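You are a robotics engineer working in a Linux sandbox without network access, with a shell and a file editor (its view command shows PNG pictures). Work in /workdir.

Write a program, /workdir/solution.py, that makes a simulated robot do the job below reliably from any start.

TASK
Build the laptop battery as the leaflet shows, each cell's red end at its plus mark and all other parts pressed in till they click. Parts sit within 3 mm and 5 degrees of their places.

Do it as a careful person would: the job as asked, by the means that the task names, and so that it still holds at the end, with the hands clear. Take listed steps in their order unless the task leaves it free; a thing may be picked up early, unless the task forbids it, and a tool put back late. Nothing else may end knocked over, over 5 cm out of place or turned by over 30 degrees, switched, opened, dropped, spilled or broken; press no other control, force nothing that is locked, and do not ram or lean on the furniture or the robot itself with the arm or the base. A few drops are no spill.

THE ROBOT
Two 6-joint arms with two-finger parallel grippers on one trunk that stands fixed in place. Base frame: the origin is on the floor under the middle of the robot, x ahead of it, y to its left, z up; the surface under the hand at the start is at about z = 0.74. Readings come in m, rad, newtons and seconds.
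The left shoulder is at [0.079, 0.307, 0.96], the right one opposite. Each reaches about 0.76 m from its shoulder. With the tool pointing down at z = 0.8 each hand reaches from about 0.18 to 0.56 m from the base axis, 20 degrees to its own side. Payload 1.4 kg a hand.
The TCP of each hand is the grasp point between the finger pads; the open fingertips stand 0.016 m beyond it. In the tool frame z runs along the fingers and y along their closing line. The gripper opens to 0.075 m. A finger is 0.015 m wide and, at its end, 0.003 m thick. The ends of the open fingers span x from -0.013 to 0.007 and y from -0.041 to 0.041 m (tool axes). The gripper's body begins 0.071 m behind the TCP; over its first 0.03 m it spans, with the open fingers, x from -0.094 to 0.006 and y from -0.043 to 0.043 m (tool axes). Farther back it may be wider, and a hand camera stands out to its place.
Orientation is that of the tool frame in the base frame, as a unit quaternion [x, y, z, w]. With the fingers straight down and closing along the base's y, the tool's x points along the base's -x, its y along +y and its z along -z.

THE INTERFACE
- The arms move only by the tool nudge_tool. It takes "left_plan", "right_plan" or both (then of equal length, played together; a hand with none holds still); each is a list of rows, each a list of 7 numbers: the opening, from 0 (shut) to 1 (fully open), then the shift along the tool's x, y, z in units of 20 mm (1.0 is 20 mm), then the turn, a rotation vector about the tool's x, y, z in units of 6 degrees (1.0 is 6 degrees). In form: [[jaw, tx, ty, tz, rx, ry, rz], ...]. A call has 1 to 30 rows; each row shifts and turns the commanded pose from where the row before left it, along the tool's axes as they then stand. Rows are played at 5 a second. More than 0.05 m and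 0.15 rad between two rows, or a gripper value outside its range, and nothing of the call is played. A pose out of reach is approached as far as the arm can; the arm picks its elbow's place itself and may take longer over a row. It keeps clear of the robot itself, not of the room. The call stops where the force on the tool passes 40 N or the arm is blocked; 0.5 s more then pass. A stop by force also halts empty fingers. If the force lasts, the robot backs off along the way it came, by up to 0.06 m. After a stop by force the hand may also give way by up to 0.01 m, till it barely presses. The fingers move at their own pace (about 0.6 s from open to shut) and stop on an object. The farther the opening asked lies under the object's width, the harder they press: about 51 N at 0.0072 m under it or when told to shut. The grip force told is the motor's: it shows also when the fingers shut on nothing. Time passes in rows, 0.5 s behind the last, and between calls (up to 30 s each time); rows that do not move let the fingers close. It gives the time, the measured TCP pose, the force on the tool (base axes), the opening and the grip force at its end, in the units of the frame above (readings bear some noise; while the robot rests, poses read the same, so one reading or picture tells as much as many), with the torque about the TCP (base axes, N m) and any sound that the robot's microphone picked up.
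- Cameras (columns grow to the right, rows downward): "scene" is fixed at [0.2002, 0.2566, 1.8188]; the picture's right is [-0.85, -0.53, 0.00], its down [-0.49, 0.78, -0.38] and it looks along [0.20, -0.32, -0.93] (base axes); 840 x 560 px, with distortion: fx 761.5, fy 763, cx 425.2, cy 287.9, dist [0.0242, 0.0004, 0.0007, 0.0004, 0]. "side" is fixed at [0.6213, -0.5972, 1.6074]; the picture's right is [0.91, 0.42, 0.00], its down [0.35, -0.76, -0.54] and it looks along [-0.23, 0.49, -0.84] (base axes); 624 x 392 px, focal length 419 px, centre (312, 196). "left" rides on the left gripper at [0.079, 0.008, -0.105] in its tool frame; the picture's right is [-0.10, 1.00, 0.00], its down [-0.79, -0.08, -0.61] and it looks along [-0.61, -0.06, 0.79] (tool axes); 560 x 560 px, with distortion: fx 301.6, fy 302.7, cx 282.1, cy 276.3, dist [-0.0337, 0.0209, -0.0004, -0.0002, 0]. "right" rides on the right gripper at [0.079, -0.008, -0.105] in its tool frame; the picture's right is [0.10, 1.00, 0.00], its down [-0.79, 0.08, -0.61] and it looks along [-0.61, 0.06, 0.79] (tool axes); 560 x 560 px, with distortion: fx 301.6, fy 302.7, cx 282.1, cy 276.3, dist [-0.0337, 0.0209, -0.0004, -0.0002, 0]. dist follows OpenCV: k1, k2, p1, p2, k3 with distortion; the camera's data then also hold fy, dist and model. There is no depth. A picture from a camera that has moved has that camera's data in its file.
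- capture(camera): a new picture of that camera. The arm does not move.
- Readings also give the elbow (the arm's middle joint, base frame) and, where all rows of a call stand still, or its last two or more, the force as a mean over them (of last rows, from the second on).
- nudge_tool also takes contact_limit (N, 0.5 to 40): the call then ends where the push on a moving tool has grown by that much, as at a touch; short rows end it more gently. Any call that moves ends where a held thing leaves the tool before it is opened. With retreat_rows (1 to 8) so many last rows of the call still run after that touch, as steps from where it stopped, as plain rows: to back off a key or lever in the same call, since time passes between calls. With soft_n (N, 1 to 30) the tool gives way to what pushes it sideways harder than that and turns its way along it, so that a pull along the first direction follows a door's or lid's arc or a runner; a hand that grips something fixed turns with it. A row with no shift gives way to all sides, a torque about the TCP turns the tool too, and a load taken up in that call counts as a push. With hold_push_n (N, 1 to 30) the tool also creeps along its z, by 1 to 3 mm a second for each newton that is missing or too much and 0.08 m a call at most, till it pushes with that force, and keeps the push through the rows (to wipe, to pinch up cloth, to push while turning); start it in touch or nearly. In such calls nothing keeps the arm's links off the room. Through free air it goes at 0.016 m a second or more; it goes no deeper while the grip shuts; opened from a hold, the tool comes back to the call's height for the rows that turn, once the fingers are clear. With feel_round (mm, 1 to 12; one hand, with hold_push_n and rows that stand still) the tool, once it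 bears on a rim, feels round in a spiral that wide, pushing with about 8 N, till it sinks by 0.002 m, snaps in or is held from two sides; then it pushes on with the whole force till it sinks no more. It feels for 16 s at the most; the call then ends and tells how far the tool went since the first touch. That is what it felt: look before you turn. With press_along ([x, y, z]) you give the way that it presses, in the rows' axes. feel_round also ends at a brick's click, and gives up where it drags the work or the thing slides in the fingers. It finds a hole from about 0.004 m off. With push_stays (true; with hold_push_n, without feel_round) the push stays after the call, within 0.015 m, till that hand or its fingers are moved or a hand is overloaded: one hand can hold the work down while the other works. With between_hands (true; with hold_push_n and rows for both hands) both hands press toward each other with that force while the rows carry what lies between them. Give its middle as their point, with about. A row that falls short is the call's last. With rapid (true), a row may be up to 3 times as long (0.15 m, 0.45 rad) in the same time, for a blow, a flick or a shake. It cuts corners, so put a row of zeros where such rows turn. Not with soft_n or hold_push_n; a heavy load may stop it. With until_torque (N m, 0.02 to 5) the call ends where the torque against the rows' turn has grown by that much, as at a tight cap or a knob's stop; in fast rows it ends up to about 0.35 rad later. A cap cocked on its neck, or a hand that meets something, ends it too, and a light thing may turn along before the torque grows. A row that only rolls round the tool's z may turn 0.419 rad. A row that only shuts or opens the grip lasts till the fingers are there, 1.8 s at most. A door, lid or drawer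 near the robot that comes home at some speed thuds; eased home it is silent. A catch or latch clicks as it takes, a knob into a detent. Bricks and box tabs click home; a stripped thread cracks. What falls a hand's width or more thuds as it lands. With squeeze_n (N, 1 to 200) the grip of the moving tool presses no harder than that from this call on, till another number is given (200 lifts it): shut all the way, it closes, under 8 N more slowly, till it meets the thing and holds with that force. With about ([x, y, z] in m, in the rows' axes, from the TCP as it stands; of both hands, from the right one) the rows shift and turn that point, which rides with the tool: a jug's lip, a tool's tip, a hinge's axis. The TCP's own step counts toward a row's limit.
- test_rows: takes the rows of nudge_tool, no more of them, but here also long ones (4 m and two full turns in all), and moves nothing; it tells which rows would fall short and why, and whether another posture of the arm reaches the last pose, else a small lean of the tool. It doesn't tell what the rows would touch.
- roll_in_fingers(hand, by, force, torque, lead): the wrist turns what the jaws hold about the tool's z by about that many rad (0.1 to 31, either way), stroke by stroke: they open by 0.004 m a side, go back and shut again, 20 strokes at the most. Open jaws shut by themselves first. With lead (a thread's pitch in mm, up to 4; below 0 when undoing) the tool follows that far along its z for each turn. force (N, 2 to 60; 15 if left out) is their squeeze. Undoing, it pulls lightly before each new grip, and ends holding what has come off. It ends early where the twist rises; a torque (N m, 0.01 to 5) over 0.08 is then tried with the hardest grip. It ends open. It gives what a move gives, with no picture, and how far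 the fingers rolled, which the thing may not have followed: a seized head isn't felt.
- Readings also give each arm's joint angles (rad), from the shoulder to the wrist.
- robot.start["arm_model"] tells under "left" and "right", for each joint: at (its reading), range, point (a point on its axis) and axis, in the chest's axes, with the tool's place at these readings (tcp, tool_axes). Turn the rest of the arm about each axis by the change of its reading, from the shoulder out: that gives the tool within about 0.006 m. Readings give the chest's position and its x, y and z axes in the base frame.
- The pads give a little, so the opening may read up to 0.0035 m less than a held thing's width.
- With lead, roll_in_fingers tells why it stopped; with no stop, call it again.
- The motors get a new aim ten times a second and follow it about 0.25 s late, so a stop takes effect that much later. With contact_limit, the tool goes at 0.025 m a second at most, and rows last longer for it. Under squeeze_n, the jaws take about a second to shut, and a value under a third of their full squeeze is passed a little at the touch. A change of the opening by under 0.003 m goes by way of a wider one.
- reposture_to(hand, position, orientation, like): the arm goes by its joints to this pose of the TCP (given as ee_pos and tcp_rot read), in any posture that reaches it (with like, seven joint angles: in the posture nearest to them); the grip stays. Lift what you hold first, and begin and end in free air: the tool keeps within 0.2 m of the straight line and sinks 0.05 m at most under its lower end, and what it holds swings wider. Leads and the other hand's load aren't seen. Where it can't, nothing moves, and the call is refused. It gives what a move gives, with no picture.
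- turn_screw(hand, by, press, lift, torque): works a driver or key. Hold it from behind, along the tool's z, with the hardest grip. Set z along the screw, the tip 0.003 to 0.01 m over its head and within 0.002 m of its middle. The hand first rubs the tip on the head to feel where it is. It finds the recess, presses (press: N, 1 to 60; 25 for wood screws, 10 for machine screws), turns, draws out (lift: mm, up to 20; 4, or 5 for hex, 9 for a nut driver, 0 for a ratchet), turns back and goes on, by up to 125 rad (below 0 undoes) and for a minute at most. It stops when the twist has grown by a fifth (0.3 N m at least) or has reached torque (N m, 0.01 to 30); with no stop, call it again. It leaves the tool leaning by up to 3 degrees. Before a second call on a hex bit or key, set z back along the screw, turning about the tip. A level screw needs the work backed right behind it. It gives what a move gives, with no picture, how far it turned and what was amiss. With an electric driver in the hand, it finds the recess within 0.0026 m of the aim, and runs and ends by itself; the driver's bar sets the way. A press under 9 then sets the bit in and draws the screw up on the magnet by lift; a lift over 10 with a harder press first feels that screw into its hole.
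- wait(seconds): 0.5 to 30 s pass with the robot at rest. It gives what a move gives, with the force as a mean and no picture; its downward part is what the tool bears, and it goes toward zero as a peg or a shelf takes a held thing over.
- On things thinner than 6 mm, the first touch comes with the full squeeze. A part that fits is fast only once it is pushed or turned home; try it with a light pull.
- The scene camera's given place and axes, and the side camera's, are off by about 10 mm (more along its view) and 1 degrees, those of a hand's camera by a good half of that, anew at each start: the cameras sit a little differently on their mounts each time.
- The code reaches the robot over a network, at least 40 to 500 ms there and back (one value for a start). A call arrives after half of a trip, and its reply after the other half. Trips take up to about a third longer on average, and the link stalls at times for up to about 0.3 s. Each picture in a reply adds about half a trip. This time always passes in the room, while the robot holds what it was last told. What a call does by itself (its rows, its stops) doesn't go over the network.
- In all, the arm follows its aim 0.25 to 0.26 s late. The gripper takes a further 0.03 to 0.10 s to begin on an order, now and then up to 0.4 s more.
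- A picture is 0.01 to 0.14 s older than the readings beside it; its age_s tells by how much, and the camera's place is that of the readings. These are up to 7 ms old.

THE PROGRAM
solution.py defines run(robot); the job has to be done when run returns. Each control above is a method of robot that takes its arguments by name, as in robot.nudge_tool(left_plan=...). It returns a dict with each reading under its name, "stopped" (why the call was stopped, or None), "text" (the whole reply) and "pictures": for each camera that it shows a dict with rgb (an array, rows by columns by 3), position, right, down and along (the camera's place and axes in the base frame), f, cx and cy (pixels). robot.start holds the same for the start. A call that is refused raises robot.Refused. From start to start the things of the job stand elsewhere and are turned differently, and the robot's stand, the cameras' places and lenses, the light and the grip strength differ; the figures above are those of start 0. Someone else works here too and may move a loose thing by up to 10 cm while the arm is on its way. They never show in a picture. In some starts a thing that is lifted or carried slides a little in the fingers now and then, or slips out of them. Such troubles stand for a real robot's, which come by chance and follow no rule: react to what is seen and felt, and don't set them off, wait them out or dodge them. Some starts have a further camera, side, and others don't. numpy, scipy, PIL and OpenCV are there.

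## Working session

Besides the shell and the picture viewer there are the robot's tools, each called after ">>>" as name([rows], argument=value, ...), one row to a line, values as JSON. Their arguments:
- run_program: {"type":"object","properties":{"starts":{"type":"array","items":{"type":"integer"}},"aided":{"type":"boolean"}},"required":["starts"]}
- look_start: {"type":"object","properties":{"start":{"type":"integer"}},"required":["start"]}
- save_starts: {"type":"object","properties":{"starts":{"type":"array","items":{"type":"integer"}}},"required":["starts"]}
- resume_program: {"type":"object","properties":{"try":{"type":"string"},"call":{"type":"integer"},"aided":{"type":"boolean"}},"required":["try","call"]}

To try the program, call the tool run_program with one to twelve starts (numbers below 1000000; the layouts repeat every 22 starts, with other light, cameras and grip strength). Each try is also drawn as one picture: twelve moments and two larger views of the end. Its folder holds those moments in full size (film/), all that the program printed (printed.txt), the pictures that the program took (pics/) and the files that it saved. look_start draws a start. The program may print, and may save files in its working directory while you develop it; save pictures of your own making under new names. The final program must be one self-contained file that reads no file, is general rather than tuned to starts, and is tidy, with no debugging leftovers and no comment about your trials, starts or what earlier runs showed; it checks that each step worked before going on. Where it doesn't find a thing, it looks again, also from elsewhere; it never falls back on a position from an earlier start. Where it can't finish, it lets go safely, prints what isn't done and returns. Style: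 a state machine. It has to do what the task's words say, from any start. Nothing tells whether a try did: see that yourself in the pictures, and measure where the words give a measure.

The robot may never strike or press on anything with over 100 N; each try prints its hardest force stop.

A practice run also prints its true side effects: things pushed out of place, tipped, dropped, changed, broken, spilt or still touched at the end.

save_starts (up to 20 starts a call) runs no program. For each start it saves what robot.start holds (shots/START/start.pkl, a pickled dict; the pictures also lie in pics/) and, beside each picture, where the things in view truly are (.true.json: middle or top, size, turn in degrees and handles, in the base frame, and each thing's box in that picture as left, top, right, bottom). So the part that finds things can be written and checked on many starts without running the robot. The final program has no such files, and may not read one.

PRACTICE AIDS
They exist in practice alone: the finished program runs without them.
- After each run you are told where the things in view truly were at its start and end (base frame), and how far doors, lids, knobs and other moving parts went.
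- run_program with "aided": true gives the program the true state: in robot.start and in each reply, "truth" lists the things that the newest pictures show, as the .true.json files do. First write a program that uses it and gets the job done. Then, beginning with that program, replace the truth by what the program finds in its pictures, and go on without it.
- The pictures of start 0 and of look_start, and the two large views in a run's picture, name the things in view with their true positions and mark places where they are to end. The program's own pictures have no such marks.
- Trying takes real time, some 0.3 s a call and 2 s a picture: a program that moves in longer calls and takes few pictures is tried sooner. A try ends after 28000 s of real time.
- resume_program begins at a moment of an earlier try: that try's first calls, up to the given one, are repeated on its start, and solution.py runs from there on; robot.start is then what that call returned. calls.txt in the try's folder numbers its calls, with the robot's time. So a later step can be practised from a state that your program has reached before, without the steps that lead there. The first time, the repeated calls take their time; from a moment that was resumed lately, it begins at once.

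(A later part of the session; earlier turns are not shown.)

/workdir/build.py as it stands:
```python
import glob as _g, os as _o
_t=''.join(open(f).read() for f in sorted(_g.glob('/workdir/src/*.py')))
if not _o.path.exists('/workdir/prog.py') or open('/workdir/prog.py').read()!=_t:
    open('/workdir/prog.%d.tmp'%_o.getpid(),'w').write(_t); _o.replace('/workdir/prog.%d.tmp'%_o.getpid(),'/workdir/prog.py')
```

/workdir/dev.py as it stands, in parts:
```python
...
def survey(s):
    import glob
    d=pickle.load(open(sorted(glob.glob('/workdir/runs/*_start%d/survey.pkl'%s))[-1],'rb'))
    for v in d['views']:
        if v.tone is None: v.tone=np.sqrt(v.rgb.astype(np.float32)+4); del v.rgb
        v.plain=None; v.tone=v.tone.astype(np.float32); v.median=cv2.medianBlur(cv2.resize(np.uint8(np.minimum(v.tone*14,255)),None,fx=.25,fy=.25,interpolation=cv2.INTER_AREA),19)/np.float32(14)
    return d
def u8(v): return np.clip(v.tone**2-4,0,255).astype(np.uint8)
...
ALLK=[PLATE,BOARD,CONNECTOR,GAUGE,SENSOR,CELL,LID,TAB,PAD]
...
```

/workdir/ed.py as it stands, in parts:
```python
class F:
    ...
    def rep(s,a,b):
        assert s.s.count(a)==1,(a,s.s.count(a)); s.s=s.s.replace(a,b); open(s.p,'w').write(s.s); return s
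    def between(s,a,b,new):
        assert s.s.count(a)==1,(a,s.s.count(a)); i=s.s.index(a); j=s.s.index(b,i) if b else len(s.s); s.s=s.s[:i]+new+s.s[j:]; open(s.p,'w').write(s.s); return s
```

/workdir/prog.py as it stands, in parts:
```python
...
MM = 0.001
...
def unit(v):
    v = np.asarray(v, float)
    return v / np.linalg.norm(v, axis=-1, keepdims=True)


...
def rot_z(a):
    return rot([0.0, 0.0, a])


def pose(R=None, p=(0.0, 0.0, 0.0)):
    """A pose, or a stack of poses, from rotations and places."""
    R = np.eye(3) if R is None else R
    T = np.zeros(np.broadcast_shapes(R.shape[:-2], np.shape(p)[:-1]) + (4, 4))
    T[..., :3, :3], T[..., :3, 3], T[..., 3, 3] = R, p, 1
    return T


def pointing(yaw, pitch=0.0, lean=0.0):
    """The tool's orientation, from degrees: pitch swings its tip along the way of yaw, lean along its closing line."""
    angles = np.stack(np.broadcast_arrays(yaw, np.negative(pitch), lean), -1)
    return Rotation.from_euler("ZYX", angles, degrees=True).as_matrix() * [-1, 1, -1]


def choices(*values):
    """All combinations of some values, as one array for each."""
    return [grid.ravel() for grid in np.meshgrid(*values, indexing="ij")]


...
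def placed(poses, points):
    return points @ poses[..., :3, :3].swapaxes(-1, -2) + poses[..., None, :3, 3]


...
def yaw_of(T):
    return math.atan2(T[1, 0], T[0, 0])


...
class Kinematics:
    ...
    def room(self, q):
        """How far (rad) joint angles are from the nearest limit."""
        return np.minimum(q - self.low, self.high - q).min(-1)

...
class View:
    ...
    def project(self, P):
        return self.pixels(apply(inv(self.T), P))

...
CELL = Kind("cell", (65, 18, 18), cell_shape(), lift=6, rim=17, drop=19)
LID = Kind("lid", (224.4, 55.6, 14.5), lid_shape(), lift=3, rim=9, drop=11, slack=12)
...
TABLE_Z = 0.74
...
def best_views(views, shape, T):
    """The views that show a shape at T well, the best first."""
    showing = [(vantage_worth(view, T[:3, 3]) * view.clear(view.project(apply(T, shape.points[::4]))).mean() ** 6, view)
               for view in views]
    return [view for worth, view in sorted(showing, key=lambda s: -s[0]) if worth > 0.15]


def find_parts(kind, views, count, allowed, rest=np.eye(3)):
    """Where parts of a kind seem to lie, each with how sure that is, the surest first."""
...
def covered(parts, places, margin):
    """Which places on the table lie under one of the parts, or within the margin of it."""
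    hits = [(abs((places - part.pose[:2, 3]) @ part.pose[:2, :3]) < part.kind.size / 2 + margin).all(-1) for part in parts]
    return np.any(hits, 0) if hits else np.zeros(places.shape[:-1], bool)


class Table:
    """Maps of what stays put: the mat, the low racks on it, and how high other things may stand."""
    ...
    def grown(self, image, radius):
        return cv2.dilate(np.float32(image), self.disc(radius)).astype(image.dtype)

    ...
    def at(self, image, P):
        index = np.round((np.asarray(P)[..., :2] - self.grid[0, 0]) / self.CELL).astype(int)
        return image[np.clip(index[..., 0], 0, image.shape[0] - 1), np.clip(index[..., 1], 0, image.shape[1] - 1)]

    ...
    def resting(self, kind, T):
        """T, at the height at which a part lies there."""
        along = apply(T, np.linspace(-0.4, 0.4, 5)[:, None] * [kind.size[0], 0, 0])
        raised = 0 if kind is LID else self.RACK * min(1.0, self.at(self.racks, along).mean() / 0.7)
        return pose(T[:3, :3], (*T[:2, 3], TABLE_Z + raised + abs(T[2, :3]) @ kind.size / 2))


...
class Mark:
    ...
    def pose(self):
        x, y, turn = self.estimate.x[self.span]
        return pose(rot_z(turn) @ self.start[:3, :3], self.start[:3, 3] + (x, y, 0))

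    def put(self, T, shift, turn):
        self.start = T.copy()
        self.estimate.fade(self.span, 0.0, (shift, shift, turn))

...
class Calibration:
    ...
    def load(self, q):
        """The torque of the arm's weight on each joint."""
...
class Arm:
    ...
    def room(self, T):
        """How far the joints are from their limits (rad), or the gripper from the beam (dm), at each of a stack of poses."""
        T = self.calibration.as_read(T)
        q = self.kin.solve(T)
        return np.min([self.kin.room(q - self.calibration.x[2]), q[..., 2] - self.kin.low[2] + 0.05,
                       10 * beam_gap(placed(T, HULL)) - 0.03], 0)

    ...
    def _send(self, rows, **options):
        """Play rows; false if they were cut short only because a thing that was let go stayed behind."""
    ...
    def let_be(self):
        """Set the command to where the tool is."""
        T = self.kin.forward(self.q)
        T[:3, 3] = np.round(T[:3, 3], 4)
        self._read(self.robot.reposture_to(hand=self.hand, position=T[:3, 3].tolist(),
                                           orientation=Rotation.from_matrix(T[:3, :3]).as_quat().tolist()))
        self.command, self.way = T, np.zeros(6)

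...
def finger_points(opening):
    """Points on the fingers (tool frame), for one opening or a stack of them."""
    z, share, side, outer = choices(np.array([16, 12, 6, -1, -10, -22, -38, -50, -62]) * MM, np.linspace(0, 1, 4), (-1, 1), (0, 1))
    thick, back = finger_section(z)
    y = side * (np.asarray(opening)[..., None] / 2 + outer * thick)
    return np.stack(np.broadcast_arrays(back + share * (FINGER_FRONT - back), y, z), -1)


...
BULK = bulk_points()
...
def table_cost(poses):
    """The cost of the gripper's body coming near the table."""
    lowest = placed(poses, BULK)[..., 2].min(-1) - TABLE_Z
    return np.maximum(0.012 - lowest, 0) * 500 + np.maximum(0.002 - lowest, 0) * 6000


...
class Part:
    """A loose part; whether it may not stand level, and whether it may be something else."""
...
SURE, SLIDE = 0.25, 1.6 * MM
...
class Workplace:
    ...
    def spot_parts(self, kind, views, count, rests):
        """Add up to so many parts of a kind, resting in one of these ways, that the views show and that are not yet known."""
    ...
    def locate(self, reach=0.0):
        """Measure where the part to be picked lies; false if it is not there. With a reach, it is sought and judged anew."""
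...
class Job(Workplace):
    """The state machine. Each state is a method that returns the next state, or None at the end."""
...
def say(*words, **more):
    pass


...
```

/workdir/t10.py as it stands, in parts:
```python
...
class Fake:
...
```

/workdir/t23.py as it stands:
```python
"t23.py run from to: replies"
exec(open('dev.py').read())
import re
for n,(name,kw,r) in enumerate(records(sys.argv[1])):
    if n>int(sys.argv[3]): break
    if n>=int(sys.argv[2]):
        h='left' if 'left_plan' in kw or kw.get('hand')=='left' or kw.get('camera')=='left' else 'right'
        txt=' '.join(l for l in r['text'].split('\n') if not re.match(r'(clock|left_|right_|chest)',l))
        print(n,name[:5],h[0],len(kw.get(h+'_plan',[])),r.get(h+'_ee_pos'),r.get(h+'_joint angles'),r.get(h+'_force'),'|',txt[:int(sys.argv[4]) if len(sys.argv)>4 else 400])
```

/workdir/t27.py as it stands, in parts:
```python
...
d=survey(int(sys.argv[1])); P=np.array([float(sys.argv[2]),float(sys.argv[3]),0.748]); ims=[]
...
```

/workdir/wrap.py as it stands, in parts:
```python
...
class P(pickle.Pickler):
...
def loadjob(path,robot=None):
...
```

```bash
cd /workdir && python - <<'E'
from ed import F
F('h_arm').rep('''        """Play rows; false if they were cut short only because a thing that was let go stayed behind."""''','''        """Play rows; false if they were cut short by the arm's reach, or because a thing that was let go stayed behind."""''')
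F('h_arm').rep('''            if reply["stopped"]:
                self.let_be()
                if self.jaw > 0 and "left the tool" in reply["stopped"]:
                    return False
''','''            if reply["stopped"] or "out of reach" in reply["text"]:
                self.let_be()
                if not reply["stopped"] or self.jaw > 0 and "left the tool" in reply["stopped"]:
                    return False
''')
F('h_arm').rep('''        self._send([[self.jaw] + [0.0] * 6] * 2, squeeze_n=squeeze)''','''        for _ in range(2):
            if self._send([[self.jaw] + [0.0] * 6] * 2, squeeze_n=squeeze):
                return''')
F('e_parts').rep('''        if kind is LID:
            self.ways[:, 0, 3] += 1.2 * MM
''','''        self.ways[:, :2, 3] += MM * np.array({LID: (1.2, 0), CELL: (0, 1.8)}.get(kind, 0))
''')
F('e_parts').rep("lift=6, rim=17, drop=19","lift=6, rim=18, drop=20")
F('m_job').rep("(0, -seen[1, 3], 0.012)))","(0, -seen[1, 3], 0.011 if part.kind is CELL else 0.012)))")
F('m_job').rep('''        for part in self.loose:
            for arm in sorted''','''        for part in [part for part in self.loose if part.askew] or self.loose:
            for arm in sorted''')
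F('m_job').between('''        table, found = self.table, []''','''    def locate(''','''        table, parts, least = self.table, [], SURE * self.demand
        unlikely = (table.jig if kind.directed else table.bulky) | (table.heights > 0.03)
        for barred, demand in ((unlikely, least), (table.jig | ~unlikely, 2 * SURE)):

            def allowed(places):
                return ~table.at(barred | table.beyond, places) & ~covered(self.loose + parts + self.mistaken, places, 5 * MM)

            found = [(sure * (0.55 if kind.pale and table.at(table.grown(table.racks, 0.004), T[:3, 3]) else 1), T)
                     for rest in rests for sure, T in find_parts(kind, views, count, allowed, rest)]
            found.sort(key=lambda fit: -fit[0])
            say("  found", kind.name, *[np.r_[sure, T[:2, 3], T[2, 2]] for sure, T in found[:count + 2]])
            parts += [Part(kind, table.resting(kind, T), doubtful=sure < 2 * least) for sure, T in found[:count - len(parts)] if sure > demand]
            if len(parts) == count:
                break
        self.loose += parts
        return parts

''')
E
python build.py; cat ed.py; cat t10.py; grep -c "out of reach" runs/035_start8/printed.txt; python t23.py 035_start8 517 517 900
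```

```text
class F:
    def __init__(s,name): s.p='/workdir/src/%s.py'%name; s.s=open(s.p).read()
    def rep(s,a,b):
        assert s.s.count(a)==1,(a,s.s.count(a)); s.s=s.s.replace(a,b); open(s.p,'w').write(s.s); return s
    def between(s,a,b,new):
        assert s.s.count(a)==1,(a,s.s.count(a)); i=s.s.index(a); j=s.s.index(b,i) if b else len(s.s); s.s=s.s[:i]+new+s.s[j:]; open(s.p,'w').write(s.s); return s
exec(open('dev.py').read())
import os
class Fake:
    def __init__(s,n): s.start=pickle.load(open('shots/%d/start.pkl'%n,'rb'))
def offline(s):
    job=Job(Fake(s)); d=survey(s); job.jig.put(d['jig'],0,0); job.tray.put(d['jig'],0,0); views=d['views']
    f='/tmp/off%d.pkl'%s
    if os.path.exists(f):
        job.table,loose=pickle.load(open(f,'rb')); job.loose=[Part(ALLK[k],T) for k,T in loose]; return job
    job.table=Table(views,job.jig.pose); kinds=[x.kind for x in job.seats]
    job.table.racks&=~covered(job.spot_parts(LID,views,1,LID.rests),job.table.grid,0.005)
    for k in dict.fromkeys(k for k in kinds if k is not LID): job.spot_parts(k,views,kinds.count(k),k.rests[:1])
    job.table.carve(views,[(p.kind.shape,p.pose) for p in job.loose])
    pickle.dump((job.table,[(ALLK.index(p.kind),p.pose) for p in job.loose]),open(f,'wb')); return job
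if __name__=='__main__':
  for s in map(int,sys.argv[1:]):
    job=offline(s); print('start',s,job.jig.pose[:2,3],np.degrees(yaw_of(job.jig.pose)))
    while job.seats:
        job.ear.snaps=99; t0=time.time(); st=job.choose(); p=job.pick
        if p is None: print('  none',job.seats[0].kind.name); job.tick_off(); continue
        T=p.part.pose@p.grip
        print('  %-9s %5s cost %5.1f %s at %s tilt %2.0f toolyaw %4.0f open %.1f/%.1f along %3.0f  %.1fs'%(p.part.kind.name[-9:],p.arm.hand,p.cost,'direct' if p.direct else 'STAGED',p.part.pose[:2,3].round(3),np.degrees(np.arccos(-T[2,2])),np.degrees(np.arctan2(T[1,1],T[0,1]))-90,p.opening*1e3,p.width*1e3,apply(p.grip,[.001,0,.013])[0]*1e3,time.time()-t0))
        job.arm=p.arm; job.loose.remove(p.part)
        if p.direct: job.tick_off()
        else:
            t0=time.time(); spot=free_spot(p,p.grip,job.seats[0],job.arms,job.tray.pose,job.around())
            print('     spot',None if spot is None else (spot[:2,3].round(3),round(np.degrees(yaw_of(spot)))),'%.1fs'%(time.time()-t0))
            if spot is None or job.tries>3: job.tick_off()
            else: p.part.pose=spot; job.loose.append(p.part)
0
517 nudge l 2 [0.2659, 0.2039, 0.7648] [0.414, 0.267, 0.0, 2.498, 0.239, 1.611, 0.274] [-0.5, -1.0, 0.4] | left hand out of reach, approached as far as the arm can: row 1 (row 1: the arm would meet the robot's body; short by 0.008 m and 0.017 rad) left joints allow a turn about the tool's z of: [2.269, 0.0]
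```

```bash
cd /workdir && export OMP_NUM_THREADS=1 && grep -n "def survey" -A8 dev.py; ls runs/*/survey.pkl | wc -l; cat > t33.py <<'E'
"t33.py starts: second-pass candidates for every kind"
exec(open('t10.py').read().split("if __name__")[0])
for s in map(int,sys.argv[1:]):
    job=Job(Fake(s)); d=survey(s); job.jig.put(d['jig'],0,0); job.tray.put(d['jig'],0,0); views=d['views']
    job.table=table=Table(views,job.jig.pose); out=[]
    for k in ALLK:
        unlikely=(table.jig if k.directed else table.bulky)
        if k.directed: continue
        f=find_parts(k,views,1,lambda p:~table.at(table.jig|~unlikely|table.beyond,p))
        if f and f[0][0]>0.15: out.append('%s %.2f'%(k.name[:4],f[0][0]))
    print(s,out,flush=True)
E
(python t33.py 0 1 2 3 4 5 6 7 > a.txt 2>&1 & python t33.py 8 9 10 11 12 13 14 > b.txt 2>&1; wait); cat a.txt b.txt
```

```text
66:def survey(s):
67-    import glob
68-    d=pickle.load(open(sorted(glob.glob('/workdir/runs/*_start%d/survey.pkl'%s))[-1],'rb'))
69-    for v in d['views']:
70-        if v.tone is None: v.tone=np.sqrt(v.rgb.astype(np.float32)+4); del v.rgb
71-        v.plain=None; v.tone=v.tone.astype(np.float32); v.median=cv2.medianBlur(cv2.resize(np.uint8(np.minimum(v.tone*14,255)),None,fx=.25,fy=.25,interpolation=cv2.INTER_AREA),19)/np.float32(14)
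72-    return d
73-def u8(v): return np.clip(v.tone**2-4,0,255).astype(np.uint8)
74-import json,glob
30
0 ['cont 0.26', 'prot 0.51', 'conn 0.40', 'char 0.21', 'heat 0.24', 'lock 0.20', 'grey 0.64']
1 ['cont 0.49', 'prot 0.40', 'conn 0.40', 'char 0.37', 'heat 0.24', 'lock 0.22', 'grey 0.78']
2 ['cont 0.42', 'prot 0.27', 'conn 0.35', 'char 0.26', 'heat 0.25', 'lock 0.24', 'grey 0.51']
3 ['cont 0.37', 'prot 0.38', 'conn 0.27', 'char 0.26', 'heat 0.20', 'lock 0.25', 'grey 0.70']
4 ['cont 0.32', 'prot 0.40', 'conn 0.35', 'char 0.32', 'heat 0.23', 'lock 0.34', 'grey 0.38']
5 ['cont 0.28', 'prot 0.36', 'conn 0.26', 'char 0.31', 'heat 0.21', 'lock 0.30', 'grey 0.36']
6 ['cont 0.35', 'prot 0.30', 'conn 0.33', 'char 0.32', 'heat 0.21', 'lock 0.29', 'grey 0.51']
7 ['cont 0.28', 'prot 0.43', 'conn 0.28', 'char 0.31', 'heat 0.18', 'lock 0.21', 'grey 0.65']
8 ['cont 0.45', 'prot 0.40', 'conn 0.20', 'char 0.28', 'heat 0.23', 'lock 0.20', 'grey 0.45']
9 ['cont 0.25', 'prot 0.44', 'conn 0.30', 'char 0.28', 'heat 0.19', 'lock 0.19', 'grey 0.42']
10 ['cont 0.43', 'prot 0.41', 'char 0.29', 'lock 0.28', 'grey 0.53']
11 ['cont 0.69', 'prot 0.62', 'conn 0.30', 'char 0.29', 'heat 0.19', 'lock 0.32', 'grey 0.44']
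12 ['cont 0.46', 'prot 0.31', 'conn 0.26', 'char 0.31', 'heat 0.37', 'lock 0.23', 'grey 0.54']
13 ['cont 0.40', 'prot 0.50', 'conn 0.31', 'char 0.32', 'heat 0.17', 'lock 0.30', 'grey 0.32']
14 ['cont 0.64', 'prot 0.40', 'conn 0.26', 'char 0.26', 'heat 0.22', 'lock 0.38', 'grey 0.45']
```

```bash
cd /workdir && export OMP_NUM_THREADS=1 && git -C /workdir status >/dev/null 2>&1; ls /tmp/off*.pkl; cat > t33.py <<'E'
"t33.py starts: second-pass candidates for every kind"
exec(open('t10.py').read().split("if __name__")[0])
ims=[]
for s in map(int,sys.argv[2:]):
    job=Job(Fake(s)); d=survey(s); job.jig.put(d['jig'],0,0); job.tray.put(d['jig'],0,0); views=d['views']
    job.table=table=Table(views,job.jig.pose); out=[]
    lid=job.spot_parts(LID,views,1,LID.rests)
    for k in ALLK:
        unlikely=(table.jig if k.directed else table.bulky)
        if k.directed: continue
        f=find_parts(k,views,1,lambda p:~table.at(table.jig|~unlikely|table.beyond,p)&~covered(lid,p,0.005))
        if f and f[0][0]>0.45:
            out.append('%s %.2f %s'%(k.name[:4],f[0][0],f[0][1][:2,3].round(2)))
            v=best_views(views,k.shape,f[0][1])[0]; u,w=v.project(f[0][1][:3,3]).astype(int); im=cv2.copyMakeBorder(u8(v),80,80,80,80,0)[w:w+160,u:u+160].copy()
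            im=cv2.resize(im,(240,240)); cv2.circle(im,(120,120),3,(255,0,0),1); cv2.putText(im,'%d %s %.2f'%(s,k.name[:4],f[0][0]),(2,16),0,0.6,(255,255,0),2); ims.append(im)
    print(s,out,flush=True)
pickle.dump(ims,open('/tmp/%s.pkl'%sys.argv[1],'wb'))
E
(python t33.py a 0 1 2 3 6 7 > a.txt 2>&1 & python t33.py b 8 10 11 12 13 14 > b.txt 2>&1; wait); cat a.txt b.txt; python -c "
import pickle,numpy as np,cv2
ims=pickle.load(open('/tmp/a.pkl','rb'))+pickle.load(open('/tmp/b.pkl','rb'))
while len(ims)%5: ims.append(ims[0]*0)
cv2.imwrite('v/a.png',np.vstack([np.hstack(ims[i:i+5]) for i in range(0,len(ims),5)])[...,::-1])"
```

```text
0 ['grey 0.64 [0.31 0.26]']
1 ['cont 0.49 [0.5  0.29]', 'grey 0.78 [0.22 0.31]']
2 ['grey 0.51 [0.22 0.36]']
3 ['grey 0.70 [0.25 0.41]']
6 ['grey 0.51 [0.66 0.2 ]']
7 ['grey 0.65 [0.34 0.25]']
8 []
10 ['grey 0.53 [0.57 0.28]']
11 ['cont 0.69 [0.6  0.32]', 'prot 0.62 [0.33 0.24]']
12 ['cont 0.46 [0.56 0.36]', 'grey 0.54 [0.28 0.4 ]']
13 []
14 ['cont 0.64 [ 0.8  -0.48]', 'grey 0.45 [ 0.69 -0.1 ]']ls: cannot access '/tmp/off*.pkl': No such file or directory
```

View /workdir/v/a.png

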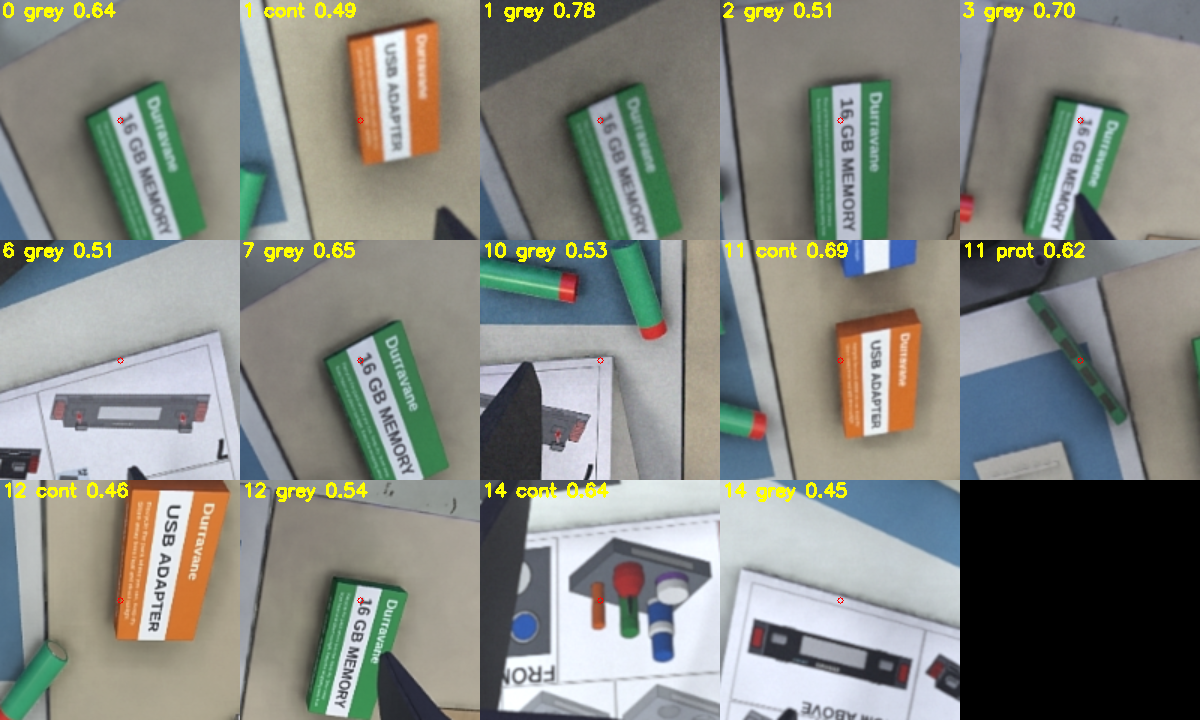

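```bash
cd /workdir && export OMP_NUM_THREADS=1 && python - <<'E'
from ed import F
F('m_job').rep("(table.jig | ~unlikely, 2 * SURE)):","(table.jig | ~unlikely | ~table.grown(table.mat, 0.025), 2 * SURE)):")
F('m_job').rep("            if len(parts) == count:\n","            if len(parts) == count or kind.pale and self.demand == 1:\n")
E
python build.py; (python t10.py 11 > a.txt 2>&1 & python t10.py 7 13 > b.txt 2>&1; wait); cat a.txt; grep -A7 start b.txt; cat t27.py t26.py
```

```text
/workdir/t10.py:22: RuntimeWarning: invalid value encountered in arccos
  print('  %-9s %5s cost %5.1f %s at %s tilt %2.0f toolyaw %4.0f open %.1f/%.1f along %3.0f  %.1fs'%(p.part.kind.name[-9:],p.arm.hand,p.cost,'direct' if p.direct else 'STAGED',p.part.pose[:2,3].round(3),np.degrees(np.arccos(-T[2,2])),np.degrees(np.arctan2(T[1,1],T[0,1]))-90,p.opening*1e3,p.width*1e3,apply(p.grip,[.001,0,.013])[0]*1e3,time.time()-t0))
start 11 [ 0.5043 -0.0297] 2.1870591259373753
  act plate right cost   1.3 direct at [ 0.422 -0.178] tilt  0 toolyaw   75 open 17.0/5.0 along  -0  1.5s
  act plate right cost   5.4 direct at [ 0.47  -0.247] tilt  6 toolyaw    5 open 17.0/5.0 along   0  1.1s
  act plate right cost  19.0 direct at [ 0.57  -0.096] tilt 19 toolyaw -256 open 19.2/5.0 along  -0  0.8s
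  act plate right cost  71.7 STAGED at [ 0.728 -0.153] tilt 48 toolyaw   41 open 17.0/5.0 along  -8  0.4s
     spot (array([ 0.424, -0.033]), 92) 0.5s
  act plate  left cost   3.3 direct at [ 0.424 -0.033] tilt  6 toolyaw  -88 open 17.0/5.0 along   0  0.4s
  ion board  left cost  36.0 direct at [0.329 0.242] tilt 19 toolyaw   26 open 19.0/7.0 along -28  0.6s
  tor block right cost  14.0 direct at [ 0.433 -0.319] tilt 24 toolyaw   -9 open 19.0/7.0 along   0  0.4s
  rge gauge right cost   1.6 direct at [ 0.573 -0.22 ] tilt  0 toolyaw  -94 open 19.0/7.0 along   0  0.1s
  at sensor right cost   0.0 direct at [ 0.419 -0.102] tilt  0 toolyaw   18 open 19.0/7.0 along   0  0.1s
  cell      right cost   0.1 direct at [0.363 0.042] tilt  0 toolyaw  -38 open 30.0/18.0 along   0  2.0s
  cell      right cost   4.0 direct at [0.433 0.099] tilt  5 toolyaw  -56 open 30.0/18.0 along  -0  1.6s
  cell       left cost  14.1 direct at [0.56  0.217] tilt 18 toolyaw  -88 open 30.0/18.0 along  -0  1.4s
  cell       left cost  10.8 direct at [0.518 0.194] tilt 12 toolyaw  -88 open 30.0/18.0 along  -0  1.0s
  cell       left cost  12.7 direct at [0.446 0.209] tilt  6 toolyaw   32 open 30.0/18.0 along   0  0.6s
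  cell       left cost  19.5 direct at [0.623 0.23 ] tilt 13 toolyaw -116 open 30.0/18.0 along   0  0.3s
  lid       right cost  65.9 STAGED at [0.645 0.021] tilt 30 toolyaw -100 open 67.6/55.6 along 100  0.4s
     spot (array([ 0.406, -0.074]), -88) 0.3s
  lid       right cost   9.9 direct at [ 0.406 -0.074] tilt 18 toolyaw -268 open 67.6/55.6 along   0  0.4s
  cking tab right cost   0.8 direct at [ 0.36  -0.122] tilt  0 toolyaw   61 open 42.0/30.0 along   0  0.4s
  cking tab right cost  33.0 STAGED at [ 0.582 -0.275] tilt 12 toolyaw   17 open 42.0/30.0 along  -0  0.2s
     spot (array([ 0.424, -0.033]), -148) 0.4s
  cking tab  left cost   6.5 direct at [ 0.424 -0.033] tilt nan toolyaw -148 open 42.0/30.0 along  -0  0.3s
  grey pad  right cost   0.0 direct at [ 0.5   -0.217] tilt  0 toolyaw   16 open 23.2/11.2 along   0  0.2s
  none grey pad
start 7 [ 0.4909 -0.1161] -0.6222788361874708
  act plate right cost   0.0 direct at [ 0.371 -0.173] tilt  0 toolyaw  -72 open 17.0/5.0 along  -0  1.5s
  act plate right cost   0.0 direct at [ 0.336 -0.359] tilt  0 toolyaw   43 open 17.0/5.0 along  -0  1.1s
  act plate right cost   3.3 direct at [ 0.436 -0.034] tilt  6 toolyaw   60 open 17.0/5.0 along  -0  0.9s
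  act plate right cost 118.1 STAGED at [ 0.749 -0.356] tilt 54 toolyaw   11 open 52.0/40.0 along   0  0.6s
     spot (array([ 0.41 , -0.155]), 119) 0.7s
  act plate right cost   6.6 direct at [ 0.41  -0.155] tilt 12 toolyaw -241 open 17.0/5.0 along  -0  0.5s
  ion board right cost   6.6 direct at [ 0.331 -0.037] tilt 12 toolyaw   88 open 19.0/7.0 along   0  0.5s
--
start 13 [0.5053 0.0463] 3.3681794337786886
  act plate right cost   6.6 direct at [ 0.374 -0.138] tilt 12 toolyaw    2 open 17.0/5.0 along  -0  1.7s
  act plate right cost   9.9 direct at [ 0.485 -0.137] tilt 18 toolyaw   17 open 17.0/5.0 along   0  1.3s
  act plate right cost  16.5 direct at [ 0.572 -0.006] tilt 30 toolyaw   51 open 17.0/5.0 along  -0  0.7s
  act plate right cost 142.3 STAGED at [ 0.76  -0.196] tilt 54 toolyaw   12 open 54.3/40.0 along   0  0.4s
     spot (array([0.423, 0.082]), 93) 0.5s
  act plate  left cost   0.0 direct at [0.423 0.082] tilt  0 toolyaw  -87 open 17.0/5.0 along  -0  0.4s
  ion board right cost  34.5 STAGED at [ 0.377 -0.257] tilt  6 toolyaw    1 open 19.0/7.0 along  -0  0.4s
"t27.py start x y: survey views of a place"
exec(open('dev.py').read())
d=survey(int(sys.argv[1])); P=np.array([float(sys.argv[2]),float(sys.argv[3]),0.748]); ims=[]
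for v in sorted(d['views'],key=lambda v:-vantage_worth(v,P)*v.clear(v.project(P[None]))[0])[:8]:
    u,w=v.project(P); im=(255*np.clip((v.tone.astype(np.float32)**2-4)/255.,0,1)**0.7).astype(np.uint8); im=cv2.getRectSubPix(im,(110,110),(float(u),float(w))); ims.append(cv2.resize(im,None,fx=3,fy=3,interpolation=cv2.INTER_CUBIC)); print(round(vantage_worth(v,P),2),end=' ')
sheet(ims,4)
"t26.py run call kindprefix: cost breakdown of the picks"
exec(open('wrap.py').read())
job=loadjob(glob.glob('runs/%s*/j/%04d_*'%(sys.argv[1],int(sys.argv[2])))[0])
for part in job.loose:
    if not part.kind.name.startswith(sys.argv[3]): continue
    print(part.pose[:3,3],np.degrees(yaw_of(part.pose)),part.doubtful,part.askew); g=Grips(part.kind,part.pose); poses=part.pose@g.pick; ar=job.around(part)
    for arm in job.arms:
        r0=arm.room(poses); r1=arm.room(backed(poses,0.05)); rc=reach_cost(arm,poses,backed(poses,0.05)); k=np.nonzero(np.isfinite(rc))[0]
        print(' ',arm.hand,'reachable',len(k),'best room',np.minimum(r0,r1).max().round(3))
        if not len(k): continue
        k=k[np.argsort((g.cost+rc)[k])[:1500]]; risk=ar.cost(poses[k],finger_points(g.opening[k]),4*MM); tc=table_cost(poses[k])
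        for i in np.argsort((g.cost+rc)[k]+risk)[:3]:
            T=poses[k[i]]; print('    grip %.0f reach %.0f risk %.0f (table %.0f) tilt %.0f toolyaw %.0f width %.0f'%(g.cost[k[i]],rc[k[i]],risk[i],tc[i],np.degrees(np.arccos(-T[2,2]))*np.sign(T[2,0]),np.degrees(np.arctan2(T[1,1],T[0,1]))-90,g.width[k[i]]*1e3))
```

```bash
cd /workdir && export OMP_NUM_THREADS=1 && cat > t34.py <<'E'
exec(open('wrap.py').read())
job=loadjob(glob.glob('runs/035_start7/j/0184_*')[0]); arm=job.arms[1]
print(arm.kin.wrist_in_tool, arm.kin.base, arm.calibration.x.round(3) if hasattr(arm.calibration,'x') else '')
part=max([p for p in job.loose if p.kind is PLATE],key=lambda p:p.pose[0,3]); d=part.pose[:2,3]-arm.kin.base[:2]; print(part.pose[:3,3],np.linalg.norm(d),np.degrees(np.arctan2(d[1],d[0])),np.degrees(yaw_of(part.pose)))
az=np.degrees(np.arctan2(d[1],d[0])); out=np.r_[unit(d),0]
print('rows: roll; cols tilt',np.arange(24,61,6),' reach of the lower tip, lowest body')
for roll in range(-180,180,30):
    row=[]
    for tilt in np.arange(24,61,6):
        R=pointing(az,tilt)@rot_z(roll*DEGREE); f=finger_points(0.02)[:16]@R.T; low=f[f[:,2].argmin()]
        r=np.arange(0.55,0.8,0.002); P=pose(R,np.r_[arm.kin.base[:2],TABLE_Z+0.004+0.003]+r[:,None]*out-low*[0,0,1]-R@[0,0,0.016]*[1,1,0]); ok=arm.room(P)>0.03
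        row.append('%.3f/%3.0f'%(r[ok].max() if ok.any() else 0,(placed(P[0],BULK)[:,2].min()-TABLE_Z)*1e3))
    print('%4d'%roll,*row)
E
python t34.py; python t27.py 7 0.749 -0.356
```

```text
[-0.044  -0.0001 -0.1663] [ 0.0598 -0.3     0.9193] [[-0.004 -0.014  0.003 -0.005 -0.023 -0.028]
 [-0.001  0.     0.001  0.003 -0.008 -0.001]
 [ 0.008  0.038 -0.01  -0.07  -0.023 -0.013]
 [ 0.    -0.001 -0.002  0.019  0.015  0.   ]
 [-0.003 -0.    -0.001  0.    -0.001 -0.001]
 [-0.008 -0.007 -0.008  0.001 -0.004  0.   ]
 [-0.    -0.001  0.     0.001 -0.001 -0.001]]
[ 0.7494 -0.3565  0.749 ] 0.6919359509035693 -4.679189408991541 104.83207182258249
rows: roll; cols tilt [24 30 36 42 48 54 60]  reach of the lower tip, lowest body
-180 0.000/ 50 0.000/ 37 0.000/ 24 0.000/ 11 0.000/ -2 0.000/-15 0.000/-28
-150 0.000/ 48 0.000/ 35 0.000/ 22 0.000/  9 0.000/ -5 0.000/-18 0.000/-32
-120 0.622/ 57 0.644/ 46 0.666/ 34 0.684/ 23 0.700/  8 0.712/ -8 0.694/-25
 -90 0.600/ 73 0.624/ 66 0.648/ 58 0.668/ 48 0.686/ 35 0.702/ 21 0.712/  7
 -60 0.580/ 75 0.606/ 69 0.630/ 61 0.652/ 50 0.672/ 37 0.690/ 24 0.706/ 11
 -30 0.566/ 73 0.592/ 60 0.618/ 47 0.642/ 33 0.664/ 18 0.682/  4 0.700/-11
   0 0.562/ 72 0.588/ 59 0.614/ 45 0.638/ 31 0.660/ 16 0.680/  1 0.698/-15
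  30 0.568/ 73 0.594/ 60 0.620/ 47 0.642/ 33 0.664/ 18 0.684/  4 0.700/-11
  60 0.582/ 75 0.608/ 69 0.632/ 61 0.654/ 50 0.676/ 37 0.692/ 24 0.708/ 11
  90 0.604/ 73 0.628/ 66 0.650/ 58 0.670/ 48 0.688/ 35 0.704/ 21 0.716/  7
 120 0.000/ 57 0.000/ 46 0.000/ 34 0.000/ 23 0.000/  8 0.000/ -8 0.000/-25
 150 0.000/ 48 0.000/ 35 0.000/ 22 0.000/  9 0.000/ -5 0.000/-18 0.000/-32
0.41 0.38 0.29 0.23 0.17 0.11 0.01 0.01 
```

View /workdir/v/a.png

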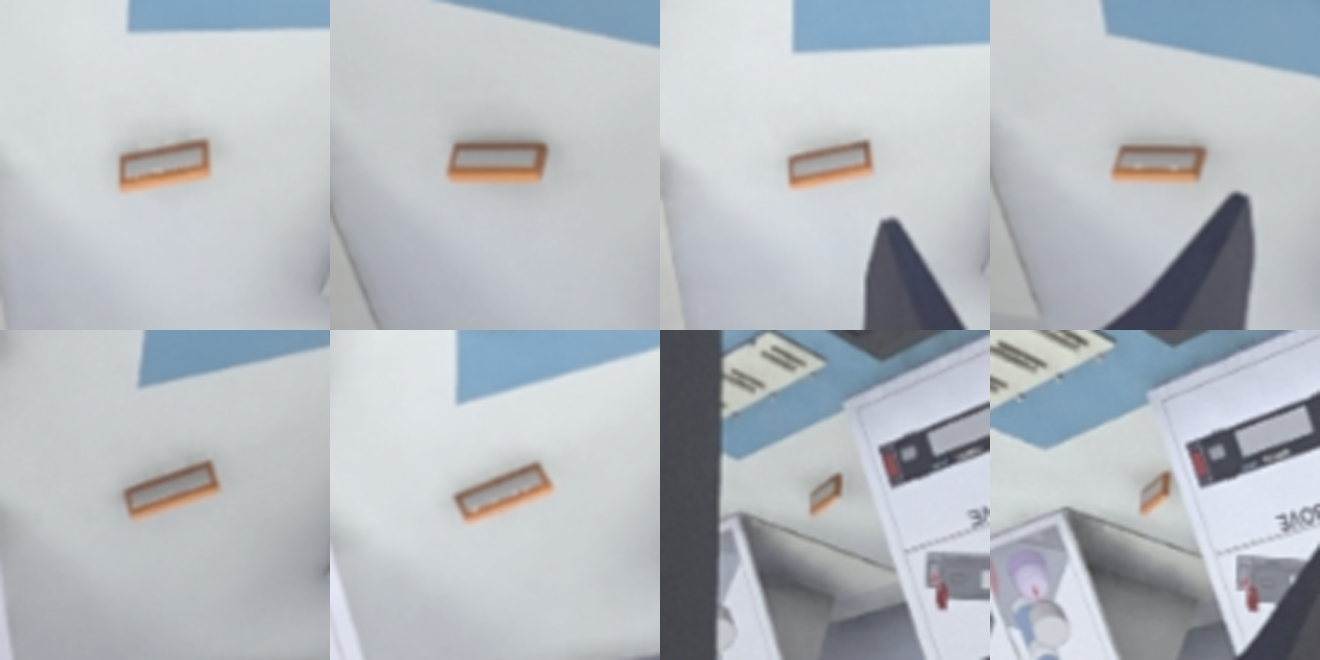

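```bash
cd /workdir && export OMP_NUM_THREADS=1 && python - <<'E'
from ed import F
F('a_base').rep('''    angles = np.stack(np.broadcast_arrays(yaw, np.negative(pitch), lean), -1)
    return Rotation.from_euler("ZYX", angles''','''    angles = np.stack(np.broadcast_arrays(yaw, lean, np.negative(pitch)), -1)
    return Rotation.from_euler("ZXY", angles''')
f=F('k_plan')
f.between('def table_cost(poses):','class Surroundings','''def table_cost(heights):
    """The cost of sets of points (the last axis) on the gripper's body coming near the table."""
    lowest = heights.min(-1) - TABLE_Z
    return np.maximum(0.012 - lowest, 0) * 500 + np.maximum(0.003 - lowest, 0) * 15000


''')
f.rep('''        height, cost = P[..., 2] - TABLE_Z, table_cost(poses) + 400 * near_beam + 20000 * np.maximum(near_beam - 0.014, 0)
''','''        height, cost = P[..., 2] - TABLE_Z, 400 * near_beam + 20000 * np.maximum(near_beam - 0.014, 0)
        cost += table_cost(body[..., 2] - self.table.RACK * self.table.at(self.table.racks, body))
''')
f.rep("table_cost(standing)","table_cost(placed(standing, BULK)[..., 2])")
f.rep('''    Some let a toppled part be stood up; by the others it can only be moved as it lies."""
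''','''    Some let a toppled part be stood up; by the others it can only be moved as it lies.
    Those that lean far scoop up a thin part at the end of the arm's reach."""

    PITCHES, SCOOPS = np.r_[np.arange(-54, 55, 6), -51, 51], (-51, -46, -41, 41, 46, 51)
''')
f.rep('''(0, 180), np.arange(-54, 55, 6), alongs, skews, (0, -5, 5), (12, 6)), 1))
''','''(0, 180), self.PITCHES, alongs, skews, (0, -5, 5), (12, 6)), 1))
                if upright and kind.size[axis] < 0.008:
                    rows.append(np.stack(choices([axis], [run], (0, 180), self.PITCHES[3:16], alongs[:3], skews[:5], self.SCOOPS, [14]), 1))
''')
f.rep('''        self.fit_to_seat = upright & (axis == 1) & (abs(pitch) <= 30) & (abs(skew) <= 10) & (abs(along) < 0.06)
        lift = np.where(self.fit_to_seat, kind.lift, min(kind.lift, height / 4))
''','''        scoop = abs(lean) > 5
        self.fit_to_seat = upright & ~scoop & (axis == 1) & (abs(pitch) <= 30) & (abs(skew) <= 10) & (abs(along) < 0.06)
        lift = np.minimum(kind.lift, np.select([self.fit_to_seat, scoop, abs(pitch) > 45], [1, 2 * MM, 0.45 * height], height / 4))
''')
f.rep("+ 0.8 * abs(lean)\n","+ 0.8 * abs(lean) + 30 * scoop\n")
E
sed -i 's/tc=table_cost(poses\[k\])/tc=table_cost(placed(poses[k],BULK)[...,2])/; s/width %.0f.%(/lean %.0f width %.0f'"'"'%(/; s/,g.width\[k\[i\]\]\*1e3))/,np.degrees(np.arcsin(T[2,1])),g.width[k[i]]*1e3))/' t26.py; python build.py; python t26.py 035_start7 184 cont; ls runs/035_start13/j | head -40 | tr '\n' ' '; python ev.py 035_start13 | head -8
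```

```text
[ 0.7494 -0.3565  0.749 ] 104.83207182258249 False False
  left reachable 0 best room -0.19
  right reachable 197 best room 0.417
    grip 71 reach 0 risk 0 (table 0) tilt 0 toolyaw -255 lean -51 width 5
    grip 74 reach 0 risk 0 (table 0) tilt -51 toolyaw -250 lean -51 width 5
    grip 75 reach 0 risk 0 (table 0) tilt 0 toolyaw -255 lean -51 width 5
0084_choose.pkl 0087_grip.pkl 0095_carry.pkl 0099_insert.pkl 0111_check.pkl 0112_press.pkl 0118_choose.pkl 0121_grip.pkl 0129_carry.pkl 0133_insert.pkl 0143_check.pkl 0144_press.pkl 0150_choose.pkl 0153_grip.pkl 0162_carry.pkl 0166_insert.pkl 0178_check.pkl 0179_choose.pkl 0183_grip.pkl 0191_choose.pkl 0195_grip.pkl 0202_choose.pkl 0206_grip.pkl 0213_choose.pkl 0217_grip.pkl 0227_set_down.pkl 0236_choose.pkl 0240_grip.pkl 0248_carry.pkl 0252_insert.pkl 0263_insert.pkl 0265_set_down.pkl 0274_choose.pkl 0277_grip.pkl 0285_carry.pkl 0289_insert.pkl 0302_check.pkl 0303_press.pkl 0309_choose.pkl 0313_grip.pkl 035_start13 | 0:plate@0 r3 | 1:plate@118 r | 2:plate@150 r | 3:plate@179 stg138 Jolt('the fingers do not get round the part') RECOV@190 stg161 Jolt('the fingers do not get round the part') RECOV@201 stg184 Jolt('the fingers do not get round the part') RECOV@212 stg199 h2.4/0.5 SET_D@227 h2.1/0.6 r6 ins h-1.7/0.7 SET_D@265 ins r | 4:board@309 Jolt('out of reach') RECOV@317 stg37 SET_D@331 r4 | 5:block@378 r4 ins r | 8:cell@493 h-1.9/0.6 SET_D@504 POP | 9:cell@541 MEND@541 a t a t moved h-1.7/0.5 SET_D@572 t POP TAKE_@618 ins t | 10:cell@653 t | 11:cell@687 POP POP t | 12:cell@720 POP t | 13:cell@751 cost61 h-1.8/0.6 SET_D@764 Jolt('stopped in row 3 (left hand): the held thing left RECOV@766 SEARC@766 MEND@806 a t a t a t a t a t a t a t a t a t a t a t a t SEARC@927 SEARC@971 SEARC@1015 ABAND@1059
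```

```bash
cd /workdir && echo "dict(truth=1,time=900,n=4,resume=('035_start7',184))" > opts.txt; ls runs/035_start7 | head; ls runs/035_start7/j | grep 018
```

```text
calls.txt
film
film.png
j
log.txt
o
pics
printed.txt
rec.pkl
solution.py
0184_choose.pkl
0184_search.pkl
```

>>> resume_program(try="035_start7", call=184, aided=true)

```text
start 7: the program ran to its end; ended at 1276 s after 442 calls; force stops 0; side effects: bp contact3 is still touched; picture: runs/037_start7/film.png
truly, at the start (base frame, m): green cell middle [0.354, 0.132, 0.751], turned -153.0 degrees; green cell middle [0.435, 0.196, 0.749], turned 144.0 degrees; green cell middle [0.484, 0.125, 0.753], turned -90.0 degrees; green cell middle [0.526, 0.125, 0.753], turned -90.0 degrees; green cell middle [0.517, 0.191, 0.749], turned 177.0 degrees; green cell middle [0.568, 0.13, 0.753], turned -90.0 degrees; orange contact plate middle [0.352, -0.346, 0.749], turned 133.0 degrees; orange contact plate middle [0.385, -0.158, 0.749], turned 18.0 degrees; orange contact plate middle [0.448, -0.017, 0.749], turned 151.0 degrees; orange contact plate middle [0.765, -0.336, 0.749], turned 15.0 degrees; green protection board middle [0.344, -0.022, 0.748], turned 88.0 degrees; white connector block middle [0.441, -0.278, 0.749], turned -127.0 degrees; blue charge gauge middle [0.341, -0.277, 0.748], turned 85.0 degrees; yellow heat sensor middle [0.377, 0.073, 0.748], turned 51.0 degrees; black battery lid middle [0.63, -0.065, 0.749], turned -90.0 degrees; red locking tab middle [0.505, -0.306, 0.748], turned 38.0 degrees
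truly, at the end (base frame, m): green cell middle [0.354, 0.132, 0.751], turned -153.0 degrees; green cell middle [0.435, 0.196, 0.749], turned 144.0 degrees; green cell middle [0.484, 0.132, 0.753], turned -90.0 degrees; green cell middle [0.526, 0.125, 0.753], turned -90.0 degrees; green cell middle [0.517, 0.191, 0.749], turned 177.0 degrees; green cell middle [0.568, 0.13, 0.753], turned -90.0 degrees; orange contact plate middle [0.505, -0.065, 0.758], turned 90.0 degrees; orange contact plate middle [0.505, -0.208, 0.758], turned -90.0 degrees; orange contact plate middle [0.505, -0.136, 0.758], turned 90.0 degrees; orange contact plate middle [0.255, -0.417, 0.946], turned -125.0 degrees; green protection board middle [0.35, -0.017, 0.748], turned 89.0 degrees; white connector block middle [0.441, -0.278, 0.749], turned -127.0 degrees; blue charge gauge middle [0.341, -0.277, 0.748], turned 85.0 degrees; yellow heat sensor middle [0.377, 0.073, 0.748], turned 51.0 degrees; black battery lid middle [0.63, -0.065, 0.749], turned -90.0 degrees; red locking tab middle [0.505, -0.306, 0.748], turned 38.0 degrees
Giving up: the arm keeps being stopped.
Not done: contact plate, protection board, connector block, charge gauge, heat sensor, cell, cell, cell, cell, cell, cell, lid, locking tab, locking tab, grey pad, grey pad
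While letting go: the arm does not get to its goal.
While letting go: it found no way there; nothing moved.
fitted 3 calls 625 real 767
```

```bash
cd /workdir && cut -c1-230 runs/037_start7/log.txt | head -70
```

```text
STATE search call 184 real0 cpu1 3 contact plate
  look 0.821 0.896 [0.108 0.440 0.179] pic187
  look 0.809 0.84 [0.258 0.032 0.222] pic189 ([0.505, -0.136, 0.758], 90.0, 0)
  found contact plate [0.017 0.361 0.088 0.000] [0.017 0.361 0.088 0.000] [0.003 0.363 0.076 1.000]
  found contact plate
  look 0.761 0.825 [-0.147 0.057 0.255] pic191
  found contact plate [0.009 0.361 0.088 0.000] [0.009 0.361 0.088 0.000] [0.006 0.372 0.076 0.000]
  found contact plate [0.050 0.595 0.098 0.000] [0.050 0.595 0.098 0.000]
  look 0.814 0.933 [-0.040 0.004 0.272] pic193 ([0.505, -0.208, 0.758], -90.0, 0)
  found contact plate [0.009 0.361 0.088 0.000] [0.009 0.361 0.088 0.000] [0.006 0.372 0.076 0.000]
  found contact plate [0.050 0.595 0.098 0.000] [0.050 0.595 0.098 0.000]
  look 0.789 0.963 [-0.008 0.058 0.266] pic195 ([0.505, -0.065, 0.758], 90.0, 0)
  found contact plate [0.009 0.361 0.088 0.000] [0.009 0.361 0.088 0.000] [0.006 0.372 0.076 0.000]
  found contact plate
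  look 0.777 0.931 [0.000 -0.000 0.265] pic197
  found contact plate [0.015 0.501 0.199 0.000] [0.015 0.501 0.199 0.000] [0.002 0.352 0.063 0.000]
  found contact plate
  look 0.837 0.994 [-0.244 -0.005 0.277] pic199
  found contact plate [0.007 0.499 0.196 0.000] [0.007 0.499 0.196 0.000]
  found contact plate [0.036 0.493 0.077 1.000]
  look 0.866 0.853 [-0.258 -0.051 0.274] pic201
  found contact plate [0.023 0.481 0.200 0.000] [0.014 0.481 0.200 0.000] [0.001 0.307 -0.195 0.000]
  found contact plate
  look 0.619 1 [-0.236 -0.065 0.278] pic203 ([0.505, -0.065, 0.758], 90.0, 0)
  found contact plate [0.005 0.485 0.194 0.000] [0.005 0.485 0.194 0.000] [0.001 0.307 -0.195 0.000]
  found contact plate
  look 0.819 1 [-0.168 -0.091 0.294] pic205
  found contact plate [0.005 0.485 0.194 0.000] [0.005 0.485 0.194 0.000] [0.001 0.307 -0.195 0.000]
  found contact plate
  look 0.808 0.989 [-0.166 0.021 0.292] pic208
  found contact plate [0.011 0.587 0.216 0.000] [0.011 0.587 0.216 0.000] [0.002 0.312 -0.199 0.000]
  found contact plate
  look 0.81 0.943 [-0.226 -0.018 0.268] pic211
  found contact plate [0.011 0.587 0.216 0.000] [0.011 0.587 0.216 0.000] [0.001 0.348 0.038 0.000]
  found contact plate
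  look 0.757 0.945 [-0.187 -0.009 0.248] pic214
  found contact plate [0.024 0.730 -0.073 0.000] [0.024 0.730 -0.073 0.000] [0.007 0.593 0.208 0.000]
  found contact plate
  look 0.711 1 [-0.184 -0.019 0.244] pic217
  found contact plate [0.007 0.593 0.208 0.000] [0.007 0.593 0.208 0.000] [0.002 0.652 0.206 0.000]
  found contact plate
  look 0.881 0.982 [-0.171 -0.001 0.239] pic220
  found contact plate [0.013 0.632 0.208 0.000] [0.013 0.632 0.208 0.000] [0.006 0.591 0.210 0.000]
  found contact plate [0.002 0.568 0.075 1.000]
  look 0.952 0.964 [-0.181 0.023 0.232] pic223
  found contact plate [0.013 0.632 0.208 0.000] [0.013 0.632 0.208 0.000] [0.009 0.421 -0.607 1.000]
  found contact plate [0.002 0.568 0.075 1.000]
  look 0.225 1 [-0.178 0.023 0.232] pic226
  found contact plate [0.009 0.421 -0.607 1.000] [0.005 0.588 0.209 0.000] [0.005 0.588 0.209 0.000]
  found contact plate
  look 0.636 0.992 [-0.180 0.026 0.230] pic229
  found contact plate [0.095 0.512 -0.593 0.000] [0.095 0.512 -0.593 0.000] [0.012 0.511 -0.586 1.000]
  found contact plate
STATE choose call 229 real276 cpu151 3 contact plate
  pick right 101 STAGED [0.749 -0.356 0.749] yaw 105 tilt 51 toolyaw -255 open 19.0 w 5.0 along 0
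STATE approach call 229 real277 cpu152 3 contact plate
  look 0 0 [-0.180 0.026 0.230] pic232
  locate 0.564 [5.0 -0.4 -1.7 0.1 -0.4 -0.2]
  share 0.932
STATE grip call 232 real285 cpu152 3 contact plate
  look 0 0 [-0.181 0.028 0.230] pic234
  locate 0.637 [0.9 -2.6 -1.5 0.0 -0.6 -0.0]
  share 0.933
  gripped 0.0034 [-0.1 -0.5 -1.3 -0.7 0.0 -0.2]
  look 0 0 [-0.181 0.031 0.229] pic243 ([0.77, -0.334, 0.771], 15.0, 54)
  hold 0 [-0.322 -0.098 -0.000 0.000 -0.000 -0.004] [1, 0]
STATE set_down call 243 real297 cpu153 3 contact plate
  look 0.631 0.926 [-0.206 0.031 0.229] pic247 ([0.433, -0.187, 0.778], -85.0, 90)
  hold 0.37 [-2.4 -2.2 0.0 0.0 -0.0 0.2] [33, 58]
  astray 22.2 5.08 2.09
```

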